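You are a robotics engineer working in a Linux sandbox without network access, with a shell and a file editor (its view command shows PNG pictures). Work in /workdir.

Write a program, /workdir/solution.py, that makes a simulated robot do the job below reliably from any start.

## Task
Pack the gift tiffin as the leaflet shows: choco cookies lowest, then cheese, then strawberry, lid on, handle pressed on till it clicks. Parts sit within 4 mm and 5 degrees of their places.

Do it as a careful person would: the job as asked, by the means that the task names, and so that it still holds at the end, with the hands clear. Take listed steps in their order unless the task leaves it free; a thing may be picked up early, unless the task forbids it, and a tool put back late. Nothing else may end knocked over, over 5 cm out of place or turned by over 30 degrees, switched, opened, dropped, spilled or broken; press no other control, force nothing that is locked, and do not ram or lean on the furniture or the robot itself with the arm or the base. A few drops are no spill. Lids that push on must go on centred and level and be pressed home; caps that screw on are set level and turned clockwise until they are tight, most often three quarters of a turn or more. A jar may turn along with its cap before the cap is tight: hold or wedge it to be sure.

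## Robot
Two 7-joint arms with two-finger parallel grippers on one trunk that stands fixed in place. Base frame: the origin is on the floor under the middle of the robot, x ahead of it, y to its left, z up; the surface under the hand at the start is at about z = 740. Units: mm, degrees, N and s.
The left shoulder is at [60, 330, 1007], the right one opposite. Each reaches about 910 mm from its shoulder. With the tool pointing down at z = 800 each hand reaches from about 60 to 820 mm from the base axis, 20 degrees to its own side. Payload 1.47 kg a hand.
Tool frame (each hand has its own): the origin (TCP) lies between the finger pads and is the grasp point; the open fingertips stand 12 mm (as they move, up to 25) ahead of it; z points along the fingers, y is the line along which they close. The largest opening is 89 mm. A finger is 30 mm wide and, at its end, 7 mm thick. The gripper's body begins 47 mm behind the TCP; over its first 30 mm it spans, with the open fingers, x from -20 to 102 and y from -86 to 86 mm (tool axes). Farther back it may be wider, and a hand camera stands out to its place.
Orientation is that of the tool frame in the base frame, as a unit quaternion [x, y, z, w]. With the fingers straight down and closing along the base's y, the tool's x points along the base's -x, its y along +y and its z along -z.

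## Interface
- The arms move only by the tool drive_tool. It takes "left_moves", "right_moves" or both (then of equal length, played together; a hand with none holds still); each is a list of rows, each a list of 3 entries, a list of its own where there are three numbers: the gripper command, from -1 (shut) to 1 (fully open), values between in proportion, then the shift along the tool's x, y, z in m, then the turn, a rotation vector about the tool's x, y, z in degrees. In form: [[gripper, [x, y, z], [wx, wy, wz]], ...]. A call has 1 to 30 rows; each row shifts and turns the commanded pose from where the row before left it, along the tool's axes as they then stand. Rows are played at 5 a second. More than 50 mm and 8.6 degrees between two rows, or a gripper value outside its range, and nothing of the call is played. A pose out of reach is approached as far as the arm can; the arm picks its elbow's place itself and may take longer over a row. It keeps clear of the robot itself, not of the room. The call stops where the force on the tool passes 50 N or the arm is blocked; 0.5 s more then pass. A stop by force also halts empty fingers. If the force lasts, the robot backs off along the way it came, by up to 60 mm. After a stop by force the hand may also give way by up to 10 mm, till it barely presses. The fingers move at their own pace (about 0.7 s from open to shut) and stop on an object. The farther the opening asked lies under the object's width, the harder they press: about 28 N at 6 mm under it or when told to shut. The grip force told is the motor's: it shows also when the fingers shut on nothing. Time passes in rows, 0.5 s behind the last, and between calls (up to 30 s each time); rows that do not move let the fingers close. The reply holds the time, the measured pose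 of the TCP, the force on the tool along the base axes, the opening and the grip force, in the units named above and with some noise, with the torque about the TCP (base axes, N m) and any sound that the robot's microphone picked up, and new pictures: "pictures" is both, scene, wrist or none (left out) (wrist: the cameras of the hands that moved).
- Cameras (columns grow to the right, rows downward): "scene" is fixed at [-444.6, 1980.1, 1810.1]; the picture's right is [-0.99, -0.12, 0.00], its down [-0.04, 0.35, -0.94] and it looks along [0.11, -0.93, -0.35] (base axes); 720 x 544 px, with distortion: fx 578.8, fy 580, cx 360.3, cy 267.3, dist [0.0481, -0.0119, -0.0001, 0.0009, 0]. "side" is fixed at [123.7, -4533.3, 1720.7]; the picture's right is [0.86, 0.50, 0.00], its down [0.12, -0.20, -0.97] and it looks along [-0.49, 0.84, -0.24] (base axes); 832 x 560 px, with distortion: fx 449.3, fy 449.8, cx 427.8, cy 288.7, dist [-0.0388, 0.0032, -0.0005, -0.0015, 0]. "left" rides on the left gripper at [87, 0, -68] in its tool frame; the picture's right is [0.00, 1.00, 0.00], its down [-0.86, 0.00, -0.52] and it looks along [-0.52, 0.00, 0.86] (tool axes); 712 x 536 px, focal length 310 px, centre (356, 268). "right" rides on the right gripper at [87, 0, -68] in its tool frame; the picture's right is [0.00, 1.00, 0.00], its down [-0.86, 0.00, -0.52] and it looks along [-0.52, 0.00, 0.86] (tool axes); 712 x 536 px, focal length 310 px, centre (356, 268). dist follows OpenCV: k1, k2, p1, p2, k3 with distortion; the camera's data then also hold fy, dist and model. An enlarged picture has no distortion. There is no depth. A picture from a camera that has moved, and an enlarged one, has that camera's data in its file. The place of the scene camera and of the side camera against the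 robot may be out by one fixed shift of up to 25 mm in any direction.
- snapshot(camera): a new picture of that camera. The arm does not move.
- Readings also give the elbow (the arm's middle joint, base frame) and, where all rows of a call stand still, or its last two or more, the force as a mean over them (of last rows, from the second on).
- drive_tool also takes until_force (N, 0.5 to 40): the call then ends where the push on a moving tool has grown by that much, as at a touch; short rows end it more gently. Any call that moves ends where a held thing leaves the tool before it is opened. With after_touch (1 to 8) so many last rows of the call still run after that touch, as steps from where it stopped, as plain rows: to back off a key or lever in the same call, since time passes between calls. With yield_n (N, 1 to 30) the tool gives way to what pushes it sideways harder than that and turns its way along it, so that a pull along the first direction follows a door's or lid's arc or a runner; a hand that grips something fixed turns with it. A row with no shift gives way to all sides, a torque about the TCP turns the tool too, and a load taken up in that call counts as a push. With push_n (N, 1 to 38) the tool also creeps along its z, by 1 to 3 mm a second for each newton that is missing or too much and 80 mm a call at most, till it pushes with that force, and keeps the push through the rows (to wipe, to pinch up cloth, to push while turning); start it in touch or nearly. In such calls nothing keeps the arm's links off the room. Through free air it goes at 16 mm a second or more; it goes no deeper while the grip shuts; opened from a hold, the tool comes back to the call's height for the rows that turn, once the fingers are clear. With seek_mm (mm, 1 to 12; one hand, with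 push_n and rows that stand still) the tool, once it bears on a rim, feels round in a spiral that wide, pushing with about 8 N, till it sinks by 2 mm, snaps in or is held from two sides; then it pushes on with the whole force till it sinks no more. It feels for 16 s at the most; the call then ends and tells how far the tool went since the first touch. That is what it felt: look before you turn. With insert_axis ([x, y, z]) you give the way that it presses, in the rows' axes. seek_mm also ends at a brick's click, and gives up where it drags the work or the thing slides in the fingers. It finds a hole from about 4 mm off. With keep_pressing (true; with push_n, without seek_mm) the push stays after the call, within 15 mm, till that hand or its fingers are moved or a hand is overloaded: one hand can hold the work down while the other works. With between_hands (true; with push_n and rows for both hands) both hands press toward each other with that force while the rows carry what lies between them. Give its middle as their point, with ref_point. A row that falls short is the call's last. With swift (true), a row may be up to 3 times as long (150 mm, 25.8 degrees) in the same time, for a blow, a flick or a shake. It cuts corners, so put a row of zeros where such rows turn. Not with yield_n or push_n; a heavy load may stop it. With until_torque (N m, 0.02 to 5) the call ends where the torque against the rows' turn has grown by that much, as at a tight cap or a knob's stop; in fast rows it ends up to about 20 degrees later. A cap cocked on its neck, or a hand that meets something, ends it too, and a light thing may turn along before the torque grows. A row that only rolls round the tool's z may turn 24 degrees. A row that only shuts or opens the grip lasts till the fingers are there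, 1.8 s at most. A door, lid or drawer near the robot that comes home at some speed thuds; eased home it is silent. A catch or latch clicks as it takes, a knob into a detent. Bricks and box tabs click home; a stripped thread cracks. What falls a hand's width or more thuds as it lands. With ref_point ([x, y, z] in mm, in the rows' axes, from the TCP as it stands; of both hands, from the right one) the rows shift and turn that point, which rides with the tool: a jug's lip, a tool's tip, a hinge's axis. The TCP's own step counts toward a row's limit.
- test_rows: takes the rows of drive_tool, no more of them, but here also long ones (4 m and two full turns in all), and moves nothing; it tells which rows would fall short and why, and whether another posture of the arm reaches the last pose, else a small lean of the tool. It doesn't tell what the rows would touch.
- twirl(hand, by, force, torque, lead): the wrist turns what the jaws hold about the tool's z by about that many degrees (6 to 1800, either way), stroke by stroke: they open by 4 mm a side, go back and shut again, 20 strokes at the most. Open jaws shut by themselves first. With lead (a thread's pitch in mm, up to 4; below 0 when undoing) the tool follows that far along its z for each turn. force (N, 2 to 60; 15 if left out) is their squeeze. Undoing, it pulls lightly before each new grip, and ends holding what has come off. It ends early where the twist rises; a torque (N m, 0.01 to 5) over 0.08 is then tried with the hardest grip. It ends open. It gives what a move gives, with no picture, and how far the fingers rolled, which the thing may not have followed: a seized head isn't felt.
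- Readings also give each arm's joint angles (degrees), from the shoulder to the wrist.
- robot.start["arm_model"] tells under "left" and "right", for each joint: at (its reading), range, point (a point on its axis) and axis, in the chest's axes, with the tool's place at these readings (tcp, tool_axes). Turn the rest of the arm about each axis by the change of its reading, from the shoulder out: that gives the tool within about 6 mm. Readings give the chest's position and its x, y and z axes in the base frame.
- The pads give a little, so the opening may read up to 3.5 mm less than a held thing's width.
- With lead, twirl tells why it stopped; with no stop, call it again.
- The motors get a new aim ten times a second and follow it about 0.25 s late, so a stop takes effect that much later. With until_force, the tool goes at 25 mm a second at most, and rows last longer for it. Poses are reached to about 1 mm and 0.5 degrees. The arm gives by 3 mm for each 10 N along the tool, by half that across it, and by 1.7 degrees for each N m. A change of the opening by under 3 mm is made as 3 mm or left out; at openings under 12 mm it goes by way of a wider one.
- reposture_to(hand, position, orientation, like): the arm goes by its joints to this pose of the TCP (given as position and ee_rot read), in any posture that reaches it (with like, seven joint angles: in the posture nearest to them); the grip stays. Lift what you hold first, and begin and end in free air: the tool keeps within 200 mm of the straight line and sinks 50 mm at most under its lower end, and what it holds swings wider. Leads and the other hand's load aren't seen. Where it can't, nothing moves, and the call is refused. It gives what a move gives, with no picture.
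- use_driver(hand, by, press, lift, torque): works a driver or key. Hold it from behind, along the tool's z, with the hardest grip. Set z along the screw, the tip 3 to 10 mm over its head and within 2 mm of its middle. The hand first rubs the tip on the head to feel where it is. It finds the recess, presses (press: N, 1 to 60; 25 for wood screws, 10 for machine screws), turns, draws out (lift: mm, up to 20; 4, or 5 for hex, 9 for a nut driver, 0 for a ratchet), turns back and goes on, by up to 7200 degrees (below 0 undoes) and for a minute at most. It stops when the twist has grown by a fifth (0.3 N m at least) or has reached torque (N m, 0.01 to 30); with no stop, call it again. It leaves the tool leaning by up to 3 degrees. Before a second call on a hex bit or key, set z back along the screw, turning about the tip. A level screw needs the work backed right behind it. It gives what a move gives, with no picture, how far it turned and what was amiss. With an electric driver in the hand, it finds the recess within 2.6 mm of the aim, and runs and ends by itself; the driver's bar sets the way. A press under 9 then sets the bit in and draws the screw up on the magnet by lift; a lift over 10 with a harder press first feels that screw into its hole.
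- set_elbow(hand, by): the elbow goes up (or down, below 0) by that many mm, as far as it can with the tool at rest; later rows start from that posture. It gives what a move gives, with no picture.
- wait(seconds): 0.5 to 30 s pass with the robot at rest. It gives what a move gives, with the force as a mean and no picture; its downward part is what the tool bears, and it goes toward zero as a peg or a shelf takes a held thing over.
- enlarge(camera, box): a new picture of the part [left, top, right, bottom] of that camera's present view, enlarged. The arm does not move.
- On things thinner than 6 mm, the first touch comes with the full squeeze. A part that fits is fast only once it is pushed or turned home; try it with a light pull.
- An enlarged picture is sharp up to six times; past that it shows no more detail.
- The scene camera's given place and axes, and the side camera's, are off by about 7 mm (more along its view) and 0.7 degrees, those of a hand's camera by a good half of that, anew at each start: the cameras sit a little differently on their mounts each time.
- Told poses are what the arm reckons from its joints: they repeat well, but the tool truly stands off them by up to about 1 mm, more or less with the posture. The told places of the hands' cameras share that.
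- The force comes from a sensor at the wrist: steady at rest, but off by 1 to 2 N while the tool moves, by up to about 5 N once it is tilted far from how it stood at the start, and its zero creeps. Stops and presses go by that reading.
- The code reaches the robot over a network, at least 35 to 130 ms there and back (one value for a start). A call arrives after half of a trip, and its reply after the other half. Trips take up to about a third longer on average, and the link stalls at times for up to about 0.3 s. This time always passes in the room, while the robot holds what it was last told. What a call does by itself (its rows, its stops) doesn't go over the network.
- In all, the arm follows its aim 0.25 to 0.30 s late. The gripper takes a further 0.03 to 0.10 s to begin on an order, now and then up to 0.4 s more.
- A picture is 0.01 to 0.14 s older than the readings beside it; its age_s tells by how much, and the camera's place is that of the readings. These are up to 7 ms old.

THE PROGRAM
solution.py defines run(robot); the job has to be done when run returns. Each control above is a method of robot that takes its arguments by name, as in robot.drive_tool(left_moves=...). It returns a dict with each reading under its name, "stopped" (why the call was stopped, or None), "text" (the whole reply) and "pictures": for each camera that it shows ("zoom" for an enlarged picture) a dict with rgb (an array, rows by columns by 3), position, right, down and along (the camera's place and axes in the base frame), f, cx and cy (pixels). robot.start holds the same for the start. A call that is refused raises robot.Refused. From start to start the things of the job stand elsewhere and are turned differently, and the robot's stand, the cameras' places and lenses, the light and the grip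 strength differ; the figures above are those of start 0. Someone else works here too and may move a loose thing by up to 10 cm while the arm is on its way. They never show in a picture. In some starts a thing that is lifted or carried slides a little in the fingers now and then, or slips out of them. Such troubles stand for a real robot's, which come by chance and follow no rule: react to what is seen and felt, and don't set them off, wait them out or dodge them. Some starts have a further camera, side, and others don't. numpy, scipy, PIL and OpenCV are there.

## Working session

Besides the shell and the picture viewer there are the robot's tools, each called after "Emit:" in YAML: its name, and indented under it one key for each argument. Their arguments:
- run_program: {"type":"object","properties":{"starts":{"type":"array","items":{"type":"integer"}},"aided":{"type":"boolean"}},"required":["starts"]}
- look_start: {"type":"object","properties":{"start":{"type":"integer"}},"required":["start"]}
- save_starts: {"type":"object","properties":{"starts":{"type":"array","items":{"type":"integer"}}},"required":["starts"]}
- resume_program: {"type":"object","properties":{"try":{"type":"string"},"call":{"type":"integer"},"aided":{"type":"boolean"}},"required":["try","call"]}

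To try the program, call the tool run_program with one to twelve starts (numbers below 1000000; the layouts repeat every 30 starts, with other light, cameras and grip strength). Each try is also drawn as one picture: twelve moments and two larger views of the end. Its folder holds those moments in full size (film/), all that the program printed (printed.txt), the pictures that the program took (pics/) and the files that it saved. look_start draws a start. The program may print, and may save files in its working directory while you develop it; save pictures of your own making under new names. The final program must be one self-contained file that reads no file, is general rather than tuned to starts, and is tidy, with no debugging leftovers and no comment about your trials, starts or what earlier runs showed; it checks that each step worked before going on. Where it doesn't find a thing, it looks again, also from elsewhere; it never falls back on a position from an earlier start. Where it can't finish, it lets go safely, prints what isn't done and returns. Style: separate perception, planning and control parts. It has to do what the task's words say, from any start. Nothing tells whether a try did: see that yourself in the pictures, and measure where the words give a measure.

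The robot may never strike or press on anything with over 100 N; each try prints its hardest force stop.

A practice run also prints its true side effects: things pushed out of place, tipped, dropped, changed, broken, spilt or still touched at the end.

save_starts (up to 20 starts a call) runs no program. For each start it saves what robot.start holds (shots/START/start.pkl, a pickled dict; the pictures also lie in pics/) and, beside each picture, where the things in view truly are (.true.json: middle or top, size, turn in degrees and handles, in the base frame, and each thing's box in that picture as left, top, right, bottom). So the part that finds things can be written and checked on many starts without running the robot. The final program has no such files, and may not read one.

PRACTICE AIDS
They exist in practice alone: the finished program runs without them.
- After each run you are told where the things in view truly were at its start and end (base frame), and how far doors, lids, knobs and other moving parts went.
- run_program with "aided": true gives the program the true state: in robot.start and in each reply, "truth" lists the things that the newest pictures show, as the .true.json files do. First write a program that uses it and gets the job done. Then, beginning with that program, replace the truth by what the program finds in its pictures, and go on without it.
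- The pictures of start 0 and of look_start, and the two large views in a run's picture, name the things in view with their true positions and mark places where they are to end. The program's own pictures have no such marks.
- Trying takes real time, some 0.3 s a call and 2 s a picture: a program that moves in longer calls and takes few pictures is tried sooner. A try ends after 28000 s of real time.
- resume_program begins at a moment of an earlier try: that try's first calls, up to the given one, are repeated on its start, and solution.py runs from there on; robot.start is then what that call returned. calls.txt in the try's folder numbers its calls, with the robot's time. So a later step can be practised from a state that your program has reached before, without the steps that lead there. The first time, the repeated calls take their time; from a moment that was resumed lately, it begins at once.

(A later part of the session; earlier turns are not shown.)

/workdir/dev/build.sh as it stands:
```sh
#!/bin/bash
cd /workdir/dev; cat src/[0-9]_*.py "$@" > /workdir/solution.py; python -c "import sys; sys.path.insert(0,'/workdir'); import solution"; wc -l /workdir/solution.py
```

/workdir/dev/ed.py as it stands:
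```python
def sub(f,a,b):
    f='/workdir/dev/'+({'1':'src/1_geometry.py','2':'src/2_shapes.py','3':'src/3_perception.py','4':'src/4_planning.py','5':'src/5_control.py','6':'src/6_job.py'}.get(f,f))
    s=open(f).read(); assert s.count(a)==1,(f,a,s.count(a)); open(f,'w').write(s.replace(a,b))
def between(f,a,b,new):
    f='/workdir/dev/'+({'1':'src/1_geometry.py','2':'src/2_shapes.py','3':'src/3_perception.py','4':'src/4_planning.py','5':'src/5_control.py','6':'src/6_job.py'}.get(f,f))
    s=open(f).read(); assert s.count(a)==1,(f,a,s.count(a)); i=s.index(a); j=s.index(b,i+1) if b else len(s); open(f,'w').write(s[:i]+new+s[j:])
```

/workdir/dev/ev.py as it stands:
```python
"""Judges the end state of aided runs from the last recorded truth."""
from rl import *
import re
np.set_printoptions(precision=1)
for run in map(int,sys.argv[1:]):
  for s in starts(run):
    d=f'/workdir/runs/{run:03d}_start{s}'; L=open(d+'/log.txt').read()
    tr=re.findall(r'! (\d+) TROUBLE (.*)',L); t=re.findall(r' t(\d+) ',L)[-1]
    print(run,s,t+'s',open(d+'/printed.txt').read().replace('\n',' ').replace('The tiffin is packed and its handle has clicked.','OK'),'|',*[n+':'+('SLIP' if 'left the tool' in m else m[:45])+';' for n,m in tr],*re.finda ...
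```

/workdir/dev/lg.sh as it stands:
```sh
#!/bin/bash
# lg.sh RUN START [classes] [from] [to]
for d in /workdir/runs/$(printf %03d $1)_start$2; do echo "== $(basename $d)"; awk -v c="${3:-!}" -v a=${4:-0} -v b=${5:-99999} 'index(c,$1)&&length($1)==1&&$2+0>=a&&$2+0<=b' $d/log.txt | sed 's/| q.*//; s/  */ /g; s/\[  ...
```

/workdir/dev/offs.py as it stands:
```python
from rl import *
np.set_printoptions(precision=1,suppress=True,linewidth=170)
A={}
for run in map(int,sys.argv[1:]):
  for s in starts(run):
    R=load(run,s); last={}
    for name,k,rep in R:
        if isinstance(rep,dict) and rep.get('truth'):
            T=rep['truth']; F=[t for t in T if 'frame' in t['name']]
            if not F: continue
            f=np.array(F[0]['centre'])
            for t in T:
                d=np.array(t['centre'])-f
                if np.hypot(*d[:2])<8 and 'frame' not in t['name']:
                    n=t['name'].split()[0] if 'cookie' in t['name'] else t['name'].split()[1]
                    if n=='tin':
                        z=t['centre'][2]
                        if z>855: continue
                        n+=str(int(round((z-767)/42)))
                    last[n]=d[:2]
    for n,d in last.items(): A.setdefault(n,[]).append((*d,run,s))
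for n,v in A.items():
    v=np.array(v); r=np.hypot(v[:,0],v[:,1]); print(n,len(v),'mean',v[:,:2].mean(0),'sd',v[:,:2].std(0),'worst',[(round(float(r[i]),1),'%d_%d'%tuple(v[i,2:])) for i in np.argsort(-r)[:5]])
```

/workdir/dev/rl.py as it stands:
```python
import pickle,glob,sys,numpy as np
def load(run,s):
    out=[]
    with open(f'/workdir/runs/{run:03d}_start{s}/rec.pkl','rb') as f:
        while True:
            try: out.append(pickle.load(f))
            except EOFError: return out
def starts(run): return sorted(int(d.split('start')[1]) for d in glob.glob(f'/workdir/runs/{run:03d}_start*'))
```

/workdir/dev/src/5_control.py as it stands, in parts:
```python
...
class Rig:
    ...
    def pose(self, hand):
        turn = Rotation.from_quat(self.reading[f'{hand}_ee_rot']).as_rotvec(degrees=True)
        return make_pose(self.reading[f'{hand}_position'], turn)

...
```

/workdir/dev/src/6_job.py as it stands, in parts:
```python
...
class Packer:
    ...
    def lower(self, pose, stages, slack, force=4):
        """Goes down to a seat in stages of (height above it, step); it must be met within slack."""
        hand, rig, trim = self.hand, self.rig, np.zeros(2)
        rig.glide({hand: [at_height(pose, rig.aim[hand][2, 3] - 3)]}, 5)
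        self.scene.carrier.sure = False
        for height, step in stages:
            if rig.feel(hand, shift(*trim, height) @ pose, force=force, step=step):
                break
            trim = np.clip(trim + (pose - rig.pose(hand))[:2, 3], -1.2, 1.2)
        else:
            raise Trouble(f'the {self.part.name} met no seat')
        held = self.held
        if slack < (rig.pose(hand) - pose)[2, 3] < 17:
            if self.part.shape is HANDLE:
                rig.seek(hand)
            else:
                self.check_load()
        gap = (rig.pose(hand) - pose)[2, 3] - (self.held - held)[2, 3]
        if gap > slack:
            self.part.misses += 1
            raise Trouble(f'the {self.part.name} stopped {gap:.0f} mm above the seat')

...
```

```bash
cd /workdir/dev; python - <<'E'
from ed import *
sub('6',"if slack < (rig.pose(hand) - pose)[2, 3] < 17:","if slack < (rig.pose(hand) - pose)[2, 3] < 27:")
E
./build.sh rec.py
```

```text
1844 /workdir/solution.py
```

Emit:
run_program:
  starts: [90,108,109,110,111,112,113,114,115,116,117,118]
  aided: true

```text
start 90: the program ran to its end; ended at 550 s after 255 calls; force stops 0; side effects: none; picture: runs/028_start90/film.png
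truly, at the start (base frame, mm): tiffin carrier frame middle [354.0, 149.0, 820.0], turned -178.0 degrees; enamel tin middle [490.0, 246.0, 762.0], turned 93.0 degrees; choco cookie stack middle [374.0, -258.0, 754.0], turned -168.0 degrees; enamel tin middle [558.0, 488.0, 762.0], turned 46.0 degrees; cheese cookie stack middle [367.0, -171.0, 754.0], turned 161.0 degrees; enamel tin middle [337.0, 336.0, 762.0], turned 41.0 degrees; strawberry cookie stack middle [561.0, -26.0, 754.0], turned -60.0 degrees; enamel lid middle [501.0, 93.0, 756.0], turned -177.0 degrees; carrying handle middle [508.0, -225.0, 756.0], turned -173.0 degrees; handle rest middle [541.0, -181.0, 752.0], turned -106.0 degrees; tiffin leaflet middle [759.0, 240.0, 873.0], turned -90.0 degrees
truly, at the end (base frame, mm): tiffin carrier frame middle [354.0, 150.0, 820.0], turned -179.0 degrees; enamel tin middle [354.0, 149.0, 767.0], turned -178.0 degrees; choco cookie stack middle [354.0, 150.0, 766.0], turned -113.0 degrees; enamel tin middle [354.0, 149.0, 851.0], turned 1.0 degrees; cheese cookie stack middle [352.0, 149.0, 808.0], turned -173.0 degrees; enamel tin middle [354.0, 149.0, 809.0], turned 1.0 degrees; strawberry cookie stack middle [353.0, 150.0, 850.0], turned -47.0 degrees; enamel lid middle [354.0, 150.0, 884.0], turned -179.0 degrees; carrying handle middle [354.0, 150.0, 921.0], turned -178.0 degrees
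The tiffin is packed and its handle has clicked.
cpu 34

start 108: the program ran to its end; ended at 619 s after 295 calls; force stops 0; side effects: none; picture: runs/028_start108/film.png
truly, at the start (base frame, mm): tiffin carrier frame middle [505.0, 239.0, 820.0], turned 33.0 degrees; enamel tin middle [320.0, 481.0, 762.0], turned 86.0 degrees; choco cookie stack middle [397.0, -49.0, 754.0], turned -162.0 degrees; enamel tin middle [503.0, 424.0, 762.0], turned 167.0 degrees; cheese cookie stack middle [328.0, -161.0, 754.0], turned 30.0 degrees; enamel tin middle [557.0, 677.0, 762.0], turned -10.0 degrees; strawberry cookie stack middle [342.0, 301.0, 754.0], turned -170.0 degrees; enamel lid middle [332.0, 127.0, 756.0], turned -176.0 degrees; carrying handle middle [557.0, -55.0, 754.0], turned -135.0 degrees; handle rest middle [511.0, -143.0, 752.0], turned -107.0 degrees
truly, at the end (base frame, mm): tiffin carrier frame middle [507.0, 239.0, 820.0], turned 34.0 degrees; enamel tin middle [507.0, 238.0, 809.0], turned 34.0 degrees; choco cookie stack middle [505.0, 238.0, 766.0], turned -105.0 degrees; enamel tin middle [507.0, 238.0, 767.0], turned -146.0 degrees; cheese cookie stack middle [506.0, 238.0, 808.0], turned 87.0 degrees; enamel tin middle [508.0, 239.0, 851.0], turned 34.0 degrees; strawberry cookie stack middle [506.0, 238.0, 850.0], turned -167.0 degrees; enamel lid middle [506.0, 238.0, 884.0], turned -145.0 degrees; carrying handle middle [507.0, 239.0, 921.0], turned -146.0 degrees
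The tiffin is packed and its handle has clicked.
cpu 37

start 109: the program ran to its end; ended at 606 s after 275 calls; force stops 0; side effects: none; picture: runs/028_start109/film.png
truly, at the start (base frame, mm): tiffin carrier frame middle [279.0, 249.0, 820.0], turned 32.0 degrees; enamel tin middle [278.0, 548.0, 762.0], turned -69.0 degrees; choco cookie stack middle [419.0, -162.0, 754.0], turned -10.0 degrees; enamel tin middle [466.0, 513.0, 762.0], turned 6.0 degrees; cheese cookie stack middle [256.0, 42.0, 754.0], turned -138.0 degrees; enamel tin middle [285.0, 762.0, 762.0], turned 86.0 degrees; strawberry cookie stack middle [442.0, 184.0, 754.0], turned 53.0 degrees; enamel lid middle [486.0, 332.0, 756.0], turned -145.0 degrees; carrying handle middle [477.0, 13.0, 756.0], turned -87.0 degrees; tiffin leaflet middle [727.0, 280.0, 873.0], turned -83.0 degrees; handle rest middle [526.0, -62.0, 752.0], turned -63.0 degrees
truly, at the end (base frame, mm): tiffin carrier frame middle [280.0, 248.0, 820.0], turned 32.0 degrees; enamel tin middle [280.0, 248.0, 767.0], turned 32.0 degrees; choco cookie stack middle [280.0, 249.0, 766.0], turned 44.0 degrees; enamel tin middle [280.0, 247.0, 809.0], turned 31.0 degrees; cheese cookie stack middle [280.0, 247.0, 808.0], turned -83.0 degrees; enamel tin middle [280.0, 248.0, 851.0], turned 32.0 degrees; strawberry cookie stack middle [280.0, 247.0, 850.0], turned 84.0 degrees; enamel lid middle [279.0, 248.0, 884.0], turned -156.0 degrees; carrying handle middle [280.0, 248.0, 921.0], turned -148.0 degrees; pineapple roll pack middle [380.0, -840.0, 749.0], turned -5.0 degrees
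The tiffin is packed and its handle has clicked.
cpu 33

start 110: the program ran to its end; ended at 548 s after 249 calls; force stops 0; side effects: none; picture: runs/028_start110/film.png
truly, at the start (base frame, mm): tiffin carrier frame middle [500.0, 270.0, 820.0], turned -90.0 degrees; enamel tin middle [388.0, 496.0, 762.0], turned -168.0 degrees; choco cookie stack middle [347.0, -207.0, 754.0], turned -176.0 degrees; enamel tin middle [584.0, 442.0, 762.0], turned -16.0 degrees; cheese cookie stack middle [445.0, -142.0, 754.0], turned -143.0 degrees; enamel tin middle [427.0, 684.0, 762.0], turned 5.0 degrees; strawberry cookie stack middle [630.0, 290.0, 754.0], turned -164.0 degrees; enamel lid middle [368.0, 131.0, 756.0], turned -52.0 degrees; carrying handle middle [453.0, -5.0, 748.0], turned 161.0 degrees; handle rest middle [570.0, -100.0, 752.0], turned -90.0 degrees; tiffin leaflet middle [823.0, 323.0, 873.0], turned -84.0 degrees
truly, at the end (base frame, mm): tiffin carrier frame middle [500.0, 268.0, 820.0], turned -90.0 degrees; enamel tin middle [501.0, 267.0, 809.0], turned 90.0 degrees; choco cookie stack middle [500.0, 267.0, 766.0], turned -179.0 degrees; enamel tin middle [500.0, 268.0, 767.0], turned -90.0 degrees; cheese cookie stack middle [500.0, 268.0, 808.0], turned -147.0 degrees; enamel tin middle [500.0, 267.0, 851.0], turned -90.0 degrees; strawberry cookie stack middle [499.0, 267.0, 850.0], turned 123.0 degrees; enamel lid middle [499.0, 267.0, 884.0], turned -23.0 degrees; carrying handle middle [500.0, 268.0, 921.0], turned 90.0 degrees
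The tiffin is packed and its handle has clicked.
cpu 32

start 111: the program ran to its end; ended at 691 s after 309 calls; force stops 0; side effects: none; picture: runs/028_start111/film.png
truly, at the start (base frame, mm): tiffin carrier frame middle [611.0, 94.0, 820.0], turned 1.0 degrees; enamel tin middle [498.0, 260.0, 762.0], turned -40.0 degrees; choco cookie stack middle [639.0, -64.0, 754.0], turned 170.0 degrees; enamel tin middle [469.0, 429.0, 762.0], turned 169.0 degrees; cheese cookie stack middle [521.0, -68.0, 754.0], turned -172.0 degrees; enamel tin middle [447.0, 619.0, 762.0], turned 97.0 degrees; strawberry cookie stack middle [393.0, -129.0, 754.0], turned 74.0 degrees; enamel lid middle [420.0, -335.0, 756.0], turned -179.0 degrees; carrying handle middle [321.0, 5.0, 748.0], turned -108.0 degrees; handle rest middle [570.0, -200.0, 752.0], turned -90.0 degrees
truly, at the end (base frame, mm): tiffin carrier frame middle [612.0, 94.0, 820.0], turned 1.0 degrees; enamel tin middle [613.0, 94.0, 767.0], turned 1.0 degrees; choco cookie stack middle [613.0, 94.0, 766.0], turned -136.0 degrees; enamel tin middle [613.0, 94.0, 809.0], turned -180.0 degrees; cheese cookie stack middle [613.0, 94.0, 808.0], turned -165.0 degrees; enamel tin middle [613.0, 94.0, 851.0], turned 0.0 degrees; strawberry cookie stack middle [614.0, 94.0, 850.0], turned 106.0 degrees; enamel lid middle [613.0, 95.0, 884.0], turned -118.0 degrees; carrying handle middle [612.0, 94.0, 921.0], turned -180.0 degrees
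The tiffin is packed and its handle has clicked.
cpu 38

start 112: the program ran to its end; ended at 651 s after 300 calls; force stops 0; side effects: none; picture: runs/028_start112/film.png
truly, at the start (base frame, mm): tiffin carrier frame middle [530.0, 66.0, 820.0], turned -133.0 degrees; enamel tin middle [413.0, 349.0, 762.0], turned -137.0 degrees; choco cookie stack middle [344.0, -133.0, 754.0], turned -59.0 degrees; enamel tin middle [332.0, 144.0, 762.0], turned 35.0 degrees; cheese cookie stack middle [383.0, -261.0, 754.0], turned -177.0 degrees; enamel tin middle [607.0, 290.0, 762.0], turned 106.0 degrees; strawberry cookie stack middle [374.0, -344.0, 754.0], turned -174.0 degrees; enamel lid middle [528.0, -93.0, 756.0], turned 18.0 degrees; carrying handle middle [611.0, -237.0, 759.0], turned 12.0 degrees; handle rest middle [637.0, -277.0, 752.0], turned -94.0 degrees; tiffin leaflet middle [838.0, 20.0, 873.0], turned -98.0 degrees
truly, at the end (base frame, mm): tiffin carrier frame middle [531.0, 65.0, 820.0], turned -132.0 degrees; enamel tin middle [532.0, 65.0, 851.0], turned -133.0 degrees; choco cookie stack middle [532.0, 65.0, 766.0], turned 21.0 degrees; enamel tin middle [532.0, 65.0, 767.0], turned 48.0 degrees; cheese cookie stack middle [531.0, 65.0, 808.0], turned -106.0 degrees; enamel tin middle [532.0, 65.0, 809.0], turned -132.0 degrees; strawberry cookie stack middle [531.0, 64.0, 850.0], turned -132.0 degrees; enamel lid middle [531.0, 65.0, 884.0], turned 24.0 degrees; carrying handle middle [531.0, 65.0, 921.0], turned -132.0 degrees
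The tiffin is packed and its handle has clicked.
cpu 39

start 113: the program ran to its end; ended at 554 s after 252 calls; force stops 0; side effects: none; picture: runs/028_start113/film.png
truly, at the start (base frame, mm): tiffin carrier frame middle [442.0, 240.0, 820.0], turned -10.0 degrees; enamel tin middle [469.0, 433.0, 762.0], turned 65.0 degrees; choco cookie stack middle [578.0, 88.0, 754.0], turned 177.0 degrees; enamel tin middle [637.0, 553.0, 762.0], turned -91.0 degrees; cheese cookie stack middle [340.0, 1.0, 754.0], turned 1.0 degrees; enamel tin middle [451.0, 630.0, 762.0], turned 141.0 degrees; strawberry cookie stack middle [625.0, 371.0, 754.0], turned -152.0 degrees; enamel lid middle [617.0, 235.0, 756.0], turned 114.0 degrees; carrying handle middle [462.0, -2.0, 748.0], turned -174.0 degrees; handle rest middle [570.0, -50.0, 752.0], turned -90.0 degrees; tiffin leaflet middle [794.0, 248.0, 873.0], turned -89.0 degrees
truly, at the end (base frame, mm): tiffin carrier frame middle [442.0, 240.0, 820.0], turned -11.0 degrees; enamel tin middle [443.0, 240.0, 767.0], turned -11.0 degrees; choco cookie stack middle [442.0, 240.0, 766.0], turned -151.0 degrees; enamel tin middle [442.0, 241.0, 809.0], turned 168.0 degrees; cheese cookie stack middle [443.0, 241.0, 808.0], turned -6.0 degrees; enamel tin middle [442.0, 240.0, 851.0], turned 169.0 degrees; strawberry cookie stack middle [440.0, 241.0, 850.0], turned -116.0 degrees; enamel lid middle [442.0, 241.0, 884.0], turned 141.0 degrees; carrying handle middle [442.0, 240.0, 921.0], turned 169.0 degrees
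The tiffin is packed and its handle has clicked.
cpu 33

start 114: the program ran to its end; ended at 624 s after 280 calls; force stops 0; side effects: none; picture: runs/028_start114/film.png
truly, at the start (base frame, mm): tiffin carrier frame middle [499.0, 57.0, 820.0], turned 164.0 degrees; enamel tin middle [480.0, 313.0, 762.0], turned 160.0 degrees; choco cookie stack middle [441.0, -334.0, 754.0], turned 18.0 degrees; enamel tin middle [415.0, 537.0, 762.0], turned -106.0 degrees; cheese cookie stack middle [367.0, 23.0, 754.0], turned -109.0 degrees; enamel tin middle [613.0, 623.0, 762.0], turned -131.0 degrees; strawberry cookie stack middle [512.0, -177.0, 754.0], turned -159.0 degrees; enamel lid middle [664.0, 106.0, 756.0], turned -88.0 degrees; carrying handle middle [700.0, -108.0, 754.0], turned 172.0 degrees; handle rest middle [633.0, -208.0, 752.0], turned -107.0 degrees
truly, at the end (base frame, mm): tiffin carrier frame middle [500.0, 56.0, 820.0], turned 163.0 degrees; enamel tin middle [501.0, 56.0, 767.0], turned 163.0 degrees; choco cookie stack middle [501.0, 57.0, 766.0], turned 28.0 degrees; enamel tin middle [501.0, 56.0, 809.0], turned 162.0 degrees; cheese cookie stack middle [500.0, 56.0, 808.0], turned -42.0 degrees; enamel tin middle [501.0, 56.0, 851.0], turned 163.0 degrees; strawberry cookie stack middle [500.0, 57.0, 850.0], turned -141.0 degrees; enamel lid middle [500.0, 56.0, 884.0], turned -90.0 degrees; carrying handle middle [500.0, 56.0, 921.0], turned 163.0 degrees
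The tiffin is packed and its handle has clicked.
cpu 38

start 115: the program ran to its end; ended at 565 s after 252 calls; force stops 0; side effects: none; picture: runs/028_start115/film.png
truly, at the start (base frame, mm): tiffin carrier frame middle [574.0, 254.0, 820.0], turned -180.0 degrees; enamel tin middle [462.0, 429.0, 762.0], turned 13.0 degrees; choco cookie stack middle [474.0, -69.0, 754.0], turned 160.0 degrees; enamel tin middle [627.0, 404.0, 762.0], turned 102.0 degrees; cheese cookie stack middle [396.0, 36.0, 754.0], turned -53.0 degrees; enamel tin middle [541.0, 684.0, 762.0], turned -176.0 degrees; strawberry cookie stack middle [419.0, 233.0, 754.0], turned 61.0 degrees; enamel lid middle [573.0, 87.0, 756.0], turned 163.0 degrees; carrying handle middle [703.0, -142.0, 760.0], turned -27.0 degrees; handle rest middle [685.0, -115.0, 752.0], turned -104.0 degrees
truly, at the end (base frame, mm): tiffin carrier frame middle [574.0, 254.0, 820.0], turned -179.0 degrees; enamel tin middle [575.0, 253.0, 809.0], turned 2.0 degrees; choco cookie stack middle [575.0, 254.0, 766.0], turned 173.0 degrees; enamel tin middle [575.0, 254.0, 767.0], turned -179.0 degrees; cheese cookie stack middle [575.0, 254.0, 808.0], turned -48.0 degrees; enamel tin middle [575.0, 254.0, 851.0], turned -178.0 degrees; strawberry cookie stack middle [574.0, 254.0, 850.0], turned 3.0 degrees; enamel lid middle [573.0, 254.0, 884.0], turned -175.0 degrees; carrying handle middle [574.0, 254.0, 921.0], turned -179.0 degrees
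The tiffin is packed and its handle has clicked.
cpu 34

start 116: the program ran to its end; ended at 627 s after 288 calls; force stops 0; side effects: none; picture: runs/028_start116/film.png
truly, at the start (base frame, mm): tiffin carrier frame middle [556.0, 244.0, 820.0], turned -37.0 degrees; enamel tin middle [499.0, 502.0, 762.0], turned -59.0 degrees; choco cookie stack middle [340.0, -59.0, 754.0], turned 104.0 degrees; enamel tin middle [379.0, 222.0, 762.0], turned 105.0 degrees; cheese cookie stack middle [442.0, -256.0, 754.0], turned 56.0 degrees; enamel tin middle [641.0, 706.0, 762.0], turned -166.0 degrees; strawberry cookie stack middle [458.0, 65.0, 754.0], turned 42.0 degrees; enamel lid middle [565.0, 83.0, 756.0], turned 92.0 degrees; carrying handle middle [662.0, -62.0, 748.0], turned 122.0 degrees; handle rest middle [570.0, -100.0, 752.0], turned -90.0 degrees
truly, at the end (base frame, mm): tiffin carrier frame middle [556.0, 245.0, 820.0], turned -37.0 degrees; enamel tin middle [556.0, 244.0, 809.0], turned -37.0 degrees; choco cookie stack middle [555.0, 245.0, 766.0], turned 144.0 degrees; enamel tin middle [556.0, 245.0, 767.0], turned 143.0 degrees; cheese cookie stack middle [555.0, 244.0, 808.0], turned 115.0 degrees; enamel tin middle [555.0, 245.0, 851.0], turned 143.0 degrees; strawberry cookie stack middle [553.0, 245.0, 850.0], turned 46.0 degrees; enamel lid middle [554.0, 245.0, 884.0], turned 112.0 degrees; carrying handle middle [556.0, 245.0, 921.0], turned 143.0 degrees
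The tiffin is packed and its handle has clicked.
cpu 33

start 117: the program ran to its end; ended at 594 s after 267 calls; force stops 0; side effects: none; picture: runs/028_start117/film.png
truly, at the start (base frame, mm): tiffin carrier frame middle [479.0, 55.0, 820.0], turned -49.0 degrees; enamel tin middle [282.0, 213.0, 762.0], turned -103.0 degrees; choco cookie stack middle [359.0, -94.0, 754.0], turned 29.0 degrees; enamel tin middle [342.0, 388.0, 762.0], turned 12.0 degrees; cheese cookie stack middle [318.0, -335.0, 754.0], turned -13.0 degrees; enamel tin middle [400.0, 558.0, 762.0], turned -137.0 degrees; strawberry cookie stack middle [323.0, 71.0, 754.0], turned 68.0 degrees; enamel lid middle [220.0, -193.0, 756.0], turned 71.0 degrees; carrying handle middle [542.0, -294.0, 760.0], turned -172.0 degrees; handle rest middle [513.0, -277.0, 752.0], turned -90.0 degrees; tiffin leaflet middle [725.0, 195.0, 873.0], turned -81.0 degrees
truly, at the end (base frame, mm): tiffin carrier frame middle [479.0, 55.0, 820.0], turned -48.0 degrees; enamel tin middle [479.0, 55.0, 767.0], turned -49.0 degrees; choco cookie stack middle [479.0, 55.0, 766.0], turned 58.0 degrees; enamel tin middle [480.0, 56.0, 809.0], turned -49.0 degrees; cheese cookie stack middle [479.0, 54.0, 808.0], turned 83.0 degrees; enamel tin middle [479.0, 55.0, 851.0], turned 132.0 degrees; enamel lid middle [478.0, 56.0, 884.0], turned 106.0 degrees; carrying handle middle [479.0, 55.0, 921.0], turned 132.0 degrees; handle rest middle [513.0, -277.0, 752.0], turned -90.0 degrees
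The tiffin is packed and its handle has clicked.
cpu 33

start 118: the program ran to its end; ended at 585 s after 273 calls; force stops 0; side effects: none; picture: runs/028_start118/film.png
truly, at the start (base frame, mm): tiffin carrier frame middle [420.0, 217.0, 820.0], turned -20.0 degrees; enamel tin middle [301.0, 401.0, 762.0], turned 72.0 degrees; choco cookie stack middle [280.0, -139.0, 754.0], turned 169.0 degrees; enamel tin middle [497.0, 403.0, 762.0], turned 121.0 degrees; cheese cookie stack middle [283.0, 118.0, 754.0], turned -24.0 degrees; enamel tin middle [486.0, 640.0, 762.0], turned 97.0 degrees; strawberry cookie stack middle [302.0, 36.0, 754.0], turned 169.0 degrees; enamel lid middle [522.0, 32.0, 756.0], turned -44.0 degrees; carrying handle middle [362.0, -69.0, 748.0], turned 176.0 degrees; handle rest middle [470.0, -150.0, 752.0], turned -90.0 degrees; tiffin leaflet middle [721.0, 228.0, 873.0], turned -85.0 degrees
truly, at the end (base frame, mm): tiffin carrier frame middle [420.0, 217.0, 820.0], turned -20.0 degrees; enamel tin middle [420.0, 217.0, 809.0], turned -19.0 degrees; choco cookie stack middle [420.0, 217.0, 766.0], turned -85.0 degrees; enamel tin middle [420.0, 217.0, 767.0], turned 160.0 degrees; cheese cookie stack middle [419.0, 216.0, 808.0], turned 32.0 degrees; enamel tin middle [419.0, 217.0, 851.0], turned -20.0 degrees; strawberry cookie stack middle [418.0, 217.0, 850.0], turned -158.0 degrees; enamel lid middle [419.0, 218.0, 884.0], turned -30.0 degrees; carrying handle middle [420.0, 217.0, 921.0], turned 160.0 degrees
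The tiffin is packed and its handle has clicked.
cpu 40
```

```bash
cd /workdir/dev; python ev.py 28; python offs.py 28 | cut -c1-110; ./lg.sh 28 '*' '!' | grep -v 'heard: snap' | cut -c1-150
```

```text
28 90 550s OK cpu 34  |
28 108 619s OK cpu 37  | 178:SLIP; push_home handle
28 109 606s OK cpu 33  |
28 110 548s OK cpu 32  |
28 111 691s OK cpu 38  | lay_down push_home handle
28 112 651s OK cpu 39  | 77:SLIP; 235:the robot refused a call: it found no way the; push_home handle
28 113 554s OK cpu 33  |
28 114 624s OK cpu 38  | 133:the tin had moved; 241:the robot refused a call: it found no way the;
28 115 565s OK cpu 34  |
28 116 627s OK cpu 33  | 222:the robot refused a call: it found no way the; push_home handle
28 117 594s OK cpu 33  |
28 118 585s OK cpu 40  | 134:SLIP;
tin0 12 mean [ 0.4 -0.2] sd [0.5 0.4] worst [(1.0, '28_90'), (1.0, '28_108'), (1.0, '28_112'), (1.0, '28_111')
choco 12 mean [0.1 0. ] sd [0.9 0.6] worst [(2.2, '28_108'), (1.4, '28_114'), (1.0, '28_110'), (1.0, '28_109')
tin1 12 mean [ 0.5 -0.3] sd [0.5 0.7] worst [(1.4, '28_110'), (1.4, '28_115'), (1.4, '28_117'), (1.0, '28_90')
cheese 12 mean [-0.2 -0.4] sd [0.9 0.6] worst [(2.2, '28_90'), (1.4, '28_108'), (1.4, '28_113'), (1.4, '28_116
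tin2 12 mean [ 0.2 -0.2] sd [0.7 0.4] worst [(1.0, '28_90'), (1.0, '28_108'), (1.0, '28_110'), (1.0, '28_111')
strawberry 12 mean [-0.8 -0.2] sd [1.2 0.7] worst [(3.0, '28_116'), (2.2, '28_113'), (2.0, '28_118'), (2.0, '2
lid 12 mean [-0.6  0.2] sd [0.8 0.7] worst [(2.0, '28_116'), (1.4, '28_108'), (1.4, '28_111'), (1.4, '28_110')
handle 12 mean [0. 0.] sd [0. 0.] worst [(0.0, '28_90'), (0.0, '28_108'), (0.0, '28_109'), (0.0, '28_110'), (0
== 028_start108
! 77 held enamel tin 0.93 0.88 vis 0.65 hue 0.02 slid [1.1 0. 8.8] [0. -0.4 1.3] ERR [-0.7 -1.1 -0.1] yaw -0.1 tilt 0.0/0
! 178 t396 drive l n8 [332.2 126.5 838.] e [0.1 0.2 -14.5] 0.3 F [-0.1 0. -0.7] w 0.0 21.1 LEFT-TOOL 
! 178 TROUBLE stopped in row 5 (left hand): the held thing left the tool; the commanded pose is now the measured one
! 181 hunt lid
! 185 locate lid True hunt [331.7 126.8 737.6] moved 58 ERR [-0.2 -0.3 -2.9] yaw 0.0 tilt 0.5/0
! 196 held lid 0.99 0.99 vis 0.79 hue 0.21 slid [0.1 -0. 5.2] [0.2 -0.1 -0.] ERR [-0.1 -0.2 -1.] yaw 0.0 tilt 0.3/0
! 274 push_home handle
== 028_start109
== 028_start110
== 028_start111
! 35 held enamel tin 0.84 0.93 vis 0.62 hue 0.02 slid [-1.7 0. 6.] [-0.2 0.1 1.3] ERR [-0.9 -1.2 0.8] yaw 0.5 tilt 0.0/1
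! 158 held strawberry 0.92 0.92 vis 0.38 hue 0.04 slid [-1.1 -0. 4.4] [0. -0. 0.] ERR [-0.5 -1.6 -0.5] yaw 0.0 tilt 0.5/0
! 186 lay_down left
! 193 hunt lid
! 198 locate lid True hunt [421.3 180.9 740.] moved 1 ERR [0.3 -0.1 -0.5] yaw 0.0 tilt 0.0/0
! 287 push_home handle
== 028_start112
! 30 held enamel tin 0.83 0.89 vis 0.63 hue 0.00 slid [1.3 -0. 3.1] [0.3 -0.3 1.4] ERR [-0.2 -0.8 1.3] yaw 0.4 tilt 0.5/0
! 77 t182 drive l n8 [565.7 279. 849.1] e [0.9 -0.2 -3.5] 0.3 F [-0.1 -0.4 0.3] w 0.0 22.6 LEFT-TOOL 
! 77 TROUBLE stopped in row 6 (left hand): the held thing left the tool; the commanded pose is now the measured one
! 80 hunt tin
! 84 locate tin True hunt [607.7 291. 740.] moved 66 ERR [0.7 -0. 0.5] yaw 0.2 tilt 0.0/0
! 235 reposture_to REFUSED it found no way there; nothing moved
! 235 TROUBLE the robot refused a call: it found no way there; nothing moved
! 279 push_home handle
== 028_start113
== 028_start114
! 133 locate tin True follow [638. 685.3 740.] moved 68 ERR [-0. -0.7 0.5] yaw 4.1 tilt 0.0/0
! 133 TROUBLE the tin had moved
! 135 hunt tin
! 139 locate tin True hunt [638.5 685.5 740.] moved 1 ERR [0.5 -0.5 0.5] yaw 0.9 tilt 0.0/0
! 241 reposture_to REFUSED it found no way there; nothing moved
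! 241 TROUBLE the robot refused a call: it found no way there; nothing moved
! 244 held carrying 0.99 0.78 vis 0.45 hue 0.10 slid [0.7 0.4 0.4] [-1.8 4. -0.2] ERR [1.5 2.8 -3.5] yaw 2.5 tilt 61.4/64
== 028_start115
== 028_start116
! 222 reposture_to REFUSED it found no way there; nothing moved
! 222 TROUBLE the robot refused a call: it found no way there; nothing moved
! 268 push_home handle
== 028_start117
== 028_start118
! 134 t302 drive l n26 [439.4 495. 852.2] e [6. 236.3 -112.5] 53.4 F [-0.3 0.3 0.3] w 0.0 22.9 LEFT-TOOL 
! 134 TROUBLE stopped in row 9 (left hand): the held thing left the tool; the commanded pose is now the measured one
! 137 hunt tin
! 141 locate tin True hunt [475.3 514.1 740.] moved 90 ERR [-0.7 1.1 0.5] yaw 0.4 tilt 0.0/0
! 149 held enamel tin 0.85 0.91 vis 0.64 hue 0.02 slid [-2.6 0. 6.3] [0.1 -0.2 -1.5] ERR [-1.1 -0.9 0.4] yaw -0.4 tilt 0.0/0
== 028_start90
```

```bash
cd /workdir/dev; cat build.sh; wc -l src/*.py; cat src/1_geometry.py src/2_shapes.py
```

```text
#!/bin/bash
cd /workdir/dev; cat src/[0-9]_*.py "$@" > /workdir/solution.py; python -c "import sys; sys.path.insert(0,'/workdir'); import solution"; wc -l /workdir/solution.py
   85 src/1_geometry.py
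  183 src/2_shapes.py
  528 src/3_perception.py
  363 src/4_planning.py
  149 src/5_control.py
  437 src/6_job.py
 1745 total
"""Packs the gift tiffin: three tins with their cookies on the frame, then the lid and the handle.

Units are mm, degrees and N. A pose is a 4 x 4 matrix, in the base frame unless said otherwise.
Sections: geometry, part shapes, perception, planning, control, the job.
"""
import itertools
from contextlib import suppress
from copy import copy
from dataclasses import dataclass, field, replace

import cv2
import numpy as np
from scipy import ndimage
from scipy.optimize import least_squares
from scipy.spatial.distance import cdist
from scipy.spatial.transform import Rotation


class Trouble(Exception):
    """A step did not work out."""


# ======================================================================================
# Geometry
# ======================================================================================

X, Y, Z = np.eye(3)


def unit(vectors):
    return vectors / (np.linalg.norm(vectors, axis=-1, keepdims=True) + 1e-9)


def wrap(angle):
    return (angle + 180) % 360 - 180


def heading(vector):
    return np.degrees(np.arctan2(vector[1], vector[0]))


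def rotation(turn):
    return Rotation.from_rotvec(turn, degrees=True).as_matrix()


def turn_of(pose):
    return Rotation.from_matrix(pose[:3, :3]).as_rotvec(degrees=True)


def turn_between(a, b):
    """The shortest turn that takes direction a to direction b."""
    axis = np.cross(a, b)
    return unit(axis) * np.degrees(np.arctan2(np.linalg.norm(axis), a @ b))


def make_pose(place=(0, 0, 0), turn=(0, 0, 0)):
    pose = np.eye(4)
    pose[:3, :3], pose[:3, 3] = rotation(turn), place
    return pose


def shift(x=0.0, y=0.0, z=0.0):
    return make_pose((x, y, z))


def spin(turn):
    return make_pose(turn=turn)


def inverse(pose):
    return np.linalg.inv(pose)


def transform(pose, points):
    return points @ pose[:3, :3].T + pose[:3, 3]


def distance(a, b):
    return np.linalg.norm(a[:3, 3] - b[:3, 3])


def tilt_of(pose):
    return np.degrees(np.arccos(np.clip(pose[2, 2], -1, 1)))


# ======================================================================================
# Shapes of the parts and of the hand
# ======================================================================================
# An outline is an array with one row for each edge point. Its columns are:
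PLACE = slice(0, 3)
TANGENT = slice(3, 6)
OUTWARD = slice(6, 9)     # of a square edge, to tell whether it is hidden; else zeros
BAR = slice(9, 10)        # the radius of the round bar whose side the edge is; else zero
COLOUR = slice(10, 13)    # the change across it: brightness, red over green, green over blue
ANY_COLOUR = (0, 0, 0)

TABLE, TABLE_HUE = 740.0, (0.21, 0.32)
FRAME_PLATE, ROD_TOP, ROD_OFFSET = 4.0, 161.0, 57.0
TIN_HEIGHT, TIN_PITCH, TIN_FLOOR, TIN_WALL, EAR_TOP = 45.0, 42.0, 7.5, 43.5, 40.0
COOKIE_HEIGHT, COOKIE_TOP, COOKIE_WIDTH = 24.5, 27.5, 53.5
LID_PLUG, LID_HEIGHT = 6.0, 33.0
HANDLE_LEG, GRIP_RADIUS, SOCKET_DEPTH = 58.0, 9.0, 14.0


def edge_rows(points, tangents, colour=ANY_COLOUR, bar=0.0, outward=(0, 0, 0)):
    rows = np.zeros((len(points), 13))
    rows[:, PLACE], rows[:, TANGENT], rows[:, BAR] = points, tangents, bar
    rows[:, OUTWARD], rows[:, COLOUR] = unit(np.array(outward)), unit(np.array(colour))
    if bar:
        rows = np.repeat(rows, 2, axis=0)
        rows[::2, TANGENT] *= -1
    return rows


def arc(radius, centre, span=(0, 360), axes=(X, Y), outward=(0, 0), step=3, **style):
    """A circle or a part of one; outward is given along its radius and along its axis."""
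    count = max(8, int(np.radians(span[1] - span[0]) * radius / step))
    angles = np.radians(span[0] + (np.arange(count)[:, None] + 0.5) / count * (span[1] - span[0]))
    radial, axis = np.cos(angles) * axes[0] + np.sin(angles) * axes[1], np.cross(*axes)
    return edge_rows(centre + radius * radial, np.cross(axis, radial),
                     outward=outward[0] * radial + outward[1] * axis, **style)


def lines(corners, step=3, **style):
    rows = []
    for a, b in itertools.pairwise(np.array(corners, float)):
        count = max(2, int(np.linalg.norm(b - a) / step))
        points = a + (np.arange(count)[:, None] + 0.5) / count * (b - a)
        rows.append(edge_rows(points, unit(b - a), **style))
    return np.vstack(rows)


def block(centre, size):
    corners = np.array(list(itertools.product((-0.5, 0.5), repeat=3)))
    return np.vstack([lines([centre + a * size, centre + b * size], outward=a + b)
                      for a, b in itertools.combinations(corners, 2) if np.abs(a - b).sum() == 1])


def placed(pose, outline):
    turned = (outline[:, :9].reshape(-1, 3, 3) @ pose[:3, :3].T).reshape(-1, 9)
    turned[:, PLACE] += pose[:3, 3]
    return np.c_[turned, outline[:, 9:]]


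def colourless(outline):
    """The outline as it shows before any background."""
    return np.c_[outline[:, :COLOUR.start], 0 * outline[:, COLOUR]]


def both_ends(*outlines):
    one = np.vstack(outlines)
    return np.vstack([one, placed(spin(180 * Z), one)])


def tab(end, half, z):
    return lines([(50.5, -half, z), (end, -half, z), (end, half, z), (50.5, half, z)], step=2)


@dataclass(eq=False)
class Shape:
    """A part is spotted by its main outline and its hue; the details tell how it is turned.

    core is a cylinder (axis, radius, from, to) that hides the edges behind it; bulk holds
    further points that only count for the room the part takes.
    """
    main: np.ndarray
    hue: tuple
    details: np.ndarray = field(default_factory=lambda: np.zeros((0, 13)))
    main_yaws: range = range(1)
    detail_yaws: range = range(1)
    core: tuple = (Z, 0, 0, 0)
    bulk: np.ndarray = field(default_factory=lambda: np.zeros((0, 13)))

    def __post_init__(self):
        self.outline = np.vstack([self.main, self.details])
        self.points = np.vstack([self.outline, self.bulk])[:, PLACE]
        self.middle = self.main[:, PLACE].mean(axis=0)

    def hidden_from(self, eye):
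        axis, radius, low, high = self.core
        points = self.outline[:, None, PLACE]
        samples = points + np.arange(0, 125, 5)[:, None] * unit(eye - points)
        along = samples @ axis
        near_axis = (samples ** 2).sum(axis=2) - along ** 2 < radius ** 2
        inside = near_axis & (low < along) & (along < high)
        return inside.any(axis=1) & ~inside[:, 0]


def cookie_shape(colour, hue):
    """The far half of the top cookie's edge and the near half of the paper cup's rim."""
    return Shape(arc(25, COOKIE_HEIGHT * Z, outward=(-1, -0.75), step=2, colour=colour), hue,
                 arc(26.1, 14 * Z, outward=(1, -0.7), step=2, colour=(0.9, -0.3, -0.2)),
                 bulk=arc(26, 0 * Z))


def tin_level(number):
    return FRAME_PLATE + number * TIN_PITCH


def rods(above, count=14):
    ends = [(ROD_OFFSET, 0, above + 3), (ROD_OFFSET, 0, ROD_TOP - 5)]
    return both_ends(lines(ends, (ROD_TOP - 8 - above) / count, bar=2.5))


def stack_shape(number, top, hue):
    """The frame with tins on it up to the one with this number, whose top is given."""
    level = tin_level(number)
    return Shape(placed(shift(z=level), top), hue,
                 np.vstack([placed(shift(z=level), EARS), rods(level + EAR_TOP)]),
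                 detail_yaws=range(0, 180, 9), core=(Z, 43, 0, level + TIN_HEIGHT - 4))


EARS = both_ends(tab(68, 9, EAR_TOP), arc(5.3, (ROD_OFFSET, 0, EAR_TOP), step=2))
TIN = Shape(arc(44.9, (TIN_HEIGHT - 2.4) * Z, colour=(0.94, 0.12, 0.32), bar=1.6), (0.1, 0.26),
            EARS, detail_yaws=range(0, 180, 9), core=(Z, 43, 0, TIN_HEIGHT - 4), bulk=arc(45, 0 * Z))
LID = Shape(arc(47, (LID_PLUG + 1.5) * Z, colour=(0.05, 1, -0.15)), (-0.7, 0.49),
            arc(9.9, (LID_HEIGHT - 2.3) * Z, outward=(-1, -0.75), step=1.5, colour=(0.3, -0.7, 0.6)),
            bulk=arc(41, 0 * Z))
FRAME = Shape(arc(49.8, FRAME_PLATE * Z, colour=(-0.15, 0.6, 0.75)), (0.0, 0.06),
              np.vstack([both_ends(tab(66.8, 9.9, FRAME_PLATE)), rods(12, 20)]),
              detail_yaws=range(0, 180, 6))
STACKS = [stack_shape(number, TIN.main, TIN.hue) for number in range(3)]
LIDDED_STACK = stack_shape(2, placed(shift(z=TIN_HEIGHT - LID_PLUG), LID.main), LID.hue)
COOKIES = {'choco': cookie_shape((0.9, -0.4, 0.05), (0.43, 0.3)),
           'cheese': cookie_shape((-0.25, -0.15, -0.96), (0.42, 1.45)),
           'strawberry': cookie_shape((-0.45, -0.77, 0.44), (0.79, 0.03))}
HANDLE = Shape(lines([(-30, 0, 0), (30, 0, 0)], colour=(0.3, -0.6, -0.7), bar=GRIP_RADIUS),
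               (0.66, 0.81),
               both_ends(arc(7, 34.3 * X, axes=(Y, Z), outward=(1, 1)),
                         arc(19, (38, 0, -19), (0, 90), (X, Z), bar=2.1),
                         lines([(ROD_OFFSET, 0, -19), (ROD_OFFSET, 0, -35)], bar=2.1),
                         block((ROD_OFFSET, 0, 10.5 - HANDLE_LEG), (12.4, 12.4, 20.6))),
               range(0, 180, 10), range(0, 360, 180), (X, GRIP_RADIUS, -33, 33))
LYING, STANDING = make_pose(GRIP_RADIUS * Z, 90 * X), shift(z=HANDLE_LEG)    # the handle on a table
REST = Shape(lines([(-75, -30, 12), (75, -30, 12), (75, 30, 12), (-75, 30, 12), (-75, -30, 12)],
                   colour=(-0.85, 0, -0.5)), (0.29, 0.57), main_yaws=range(0, 180, 5),
             bulk=both_ends(arc(3, (ROD_OFFSET, 0, 25)),
                            *(lines([(-75, y, 12), (75, y, 12)], 6) for y in range(3, 30, 6))))
RODS = both_ends(lines([(ROD_OFFSET, 0, 0), (ROD_OFFSET, 0, ROD_TOP + 2)], 4))[:, PLACE]

CAMERA_IN_TOOL = make_pose((86.82, 0, -67.6), -31.144 * Y) @ spin(90 * Z)
FULL_OPENING = 89.0


def fingertip(opening):
    """How far the fingertips stand ahead of the TCP."""
    return np.interp(opening, (0, 20, 54, 70, 89), (24.5, 25, 21.5, 18, 11.5))


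def finger_boxes(opening):
    """Both fingers as boxes (lowest corner, highest corner) in the tool frame."""
    gap, tip = opening / 2, fingertip(opening)
    one = np.array([[(-16, gap, tip - 40), (16, gap + 7, tip)],
                    [(-9, gap, tip - 50), (9, gap + 14, tip - 10)],
                    [(-16, gap, tip - 60), (16, gap + 16, tip - 40)],
                    [(-16, gap, tip - 68), (16, gap + 28, tip - 50)],
                    [(-20, gap, tip - 80), (20, max(gap + 42, 62), tip - 60)]])
    return np.vstack([one, np.sort(one * (1, -1, 1), axis=1)])


PAD_EDGES = Shape(np.vstack([lines(line, 1) for y in (-44.35, 44.35) for line in (
    [(-10, y, 10.7), (10, y, 10.7)], [(-14.1, y, 6), (-14.1, y, -22)])]), (0, 0))
PALM_BOX = np.array([(-20, -60, -50), (24, 60, -47)])
BODY_BOXES = np.array([[(-28, -52, -100), (28, 52, -47)], [(-40, -52, -400), (40, 52, -100)],
                       [(-58, -16, -125), (0, 16, -85)], [(0, -6, -135), (90, 6, -90)],
                       [(74, -14, -102), (114, 14, -66)]])
```

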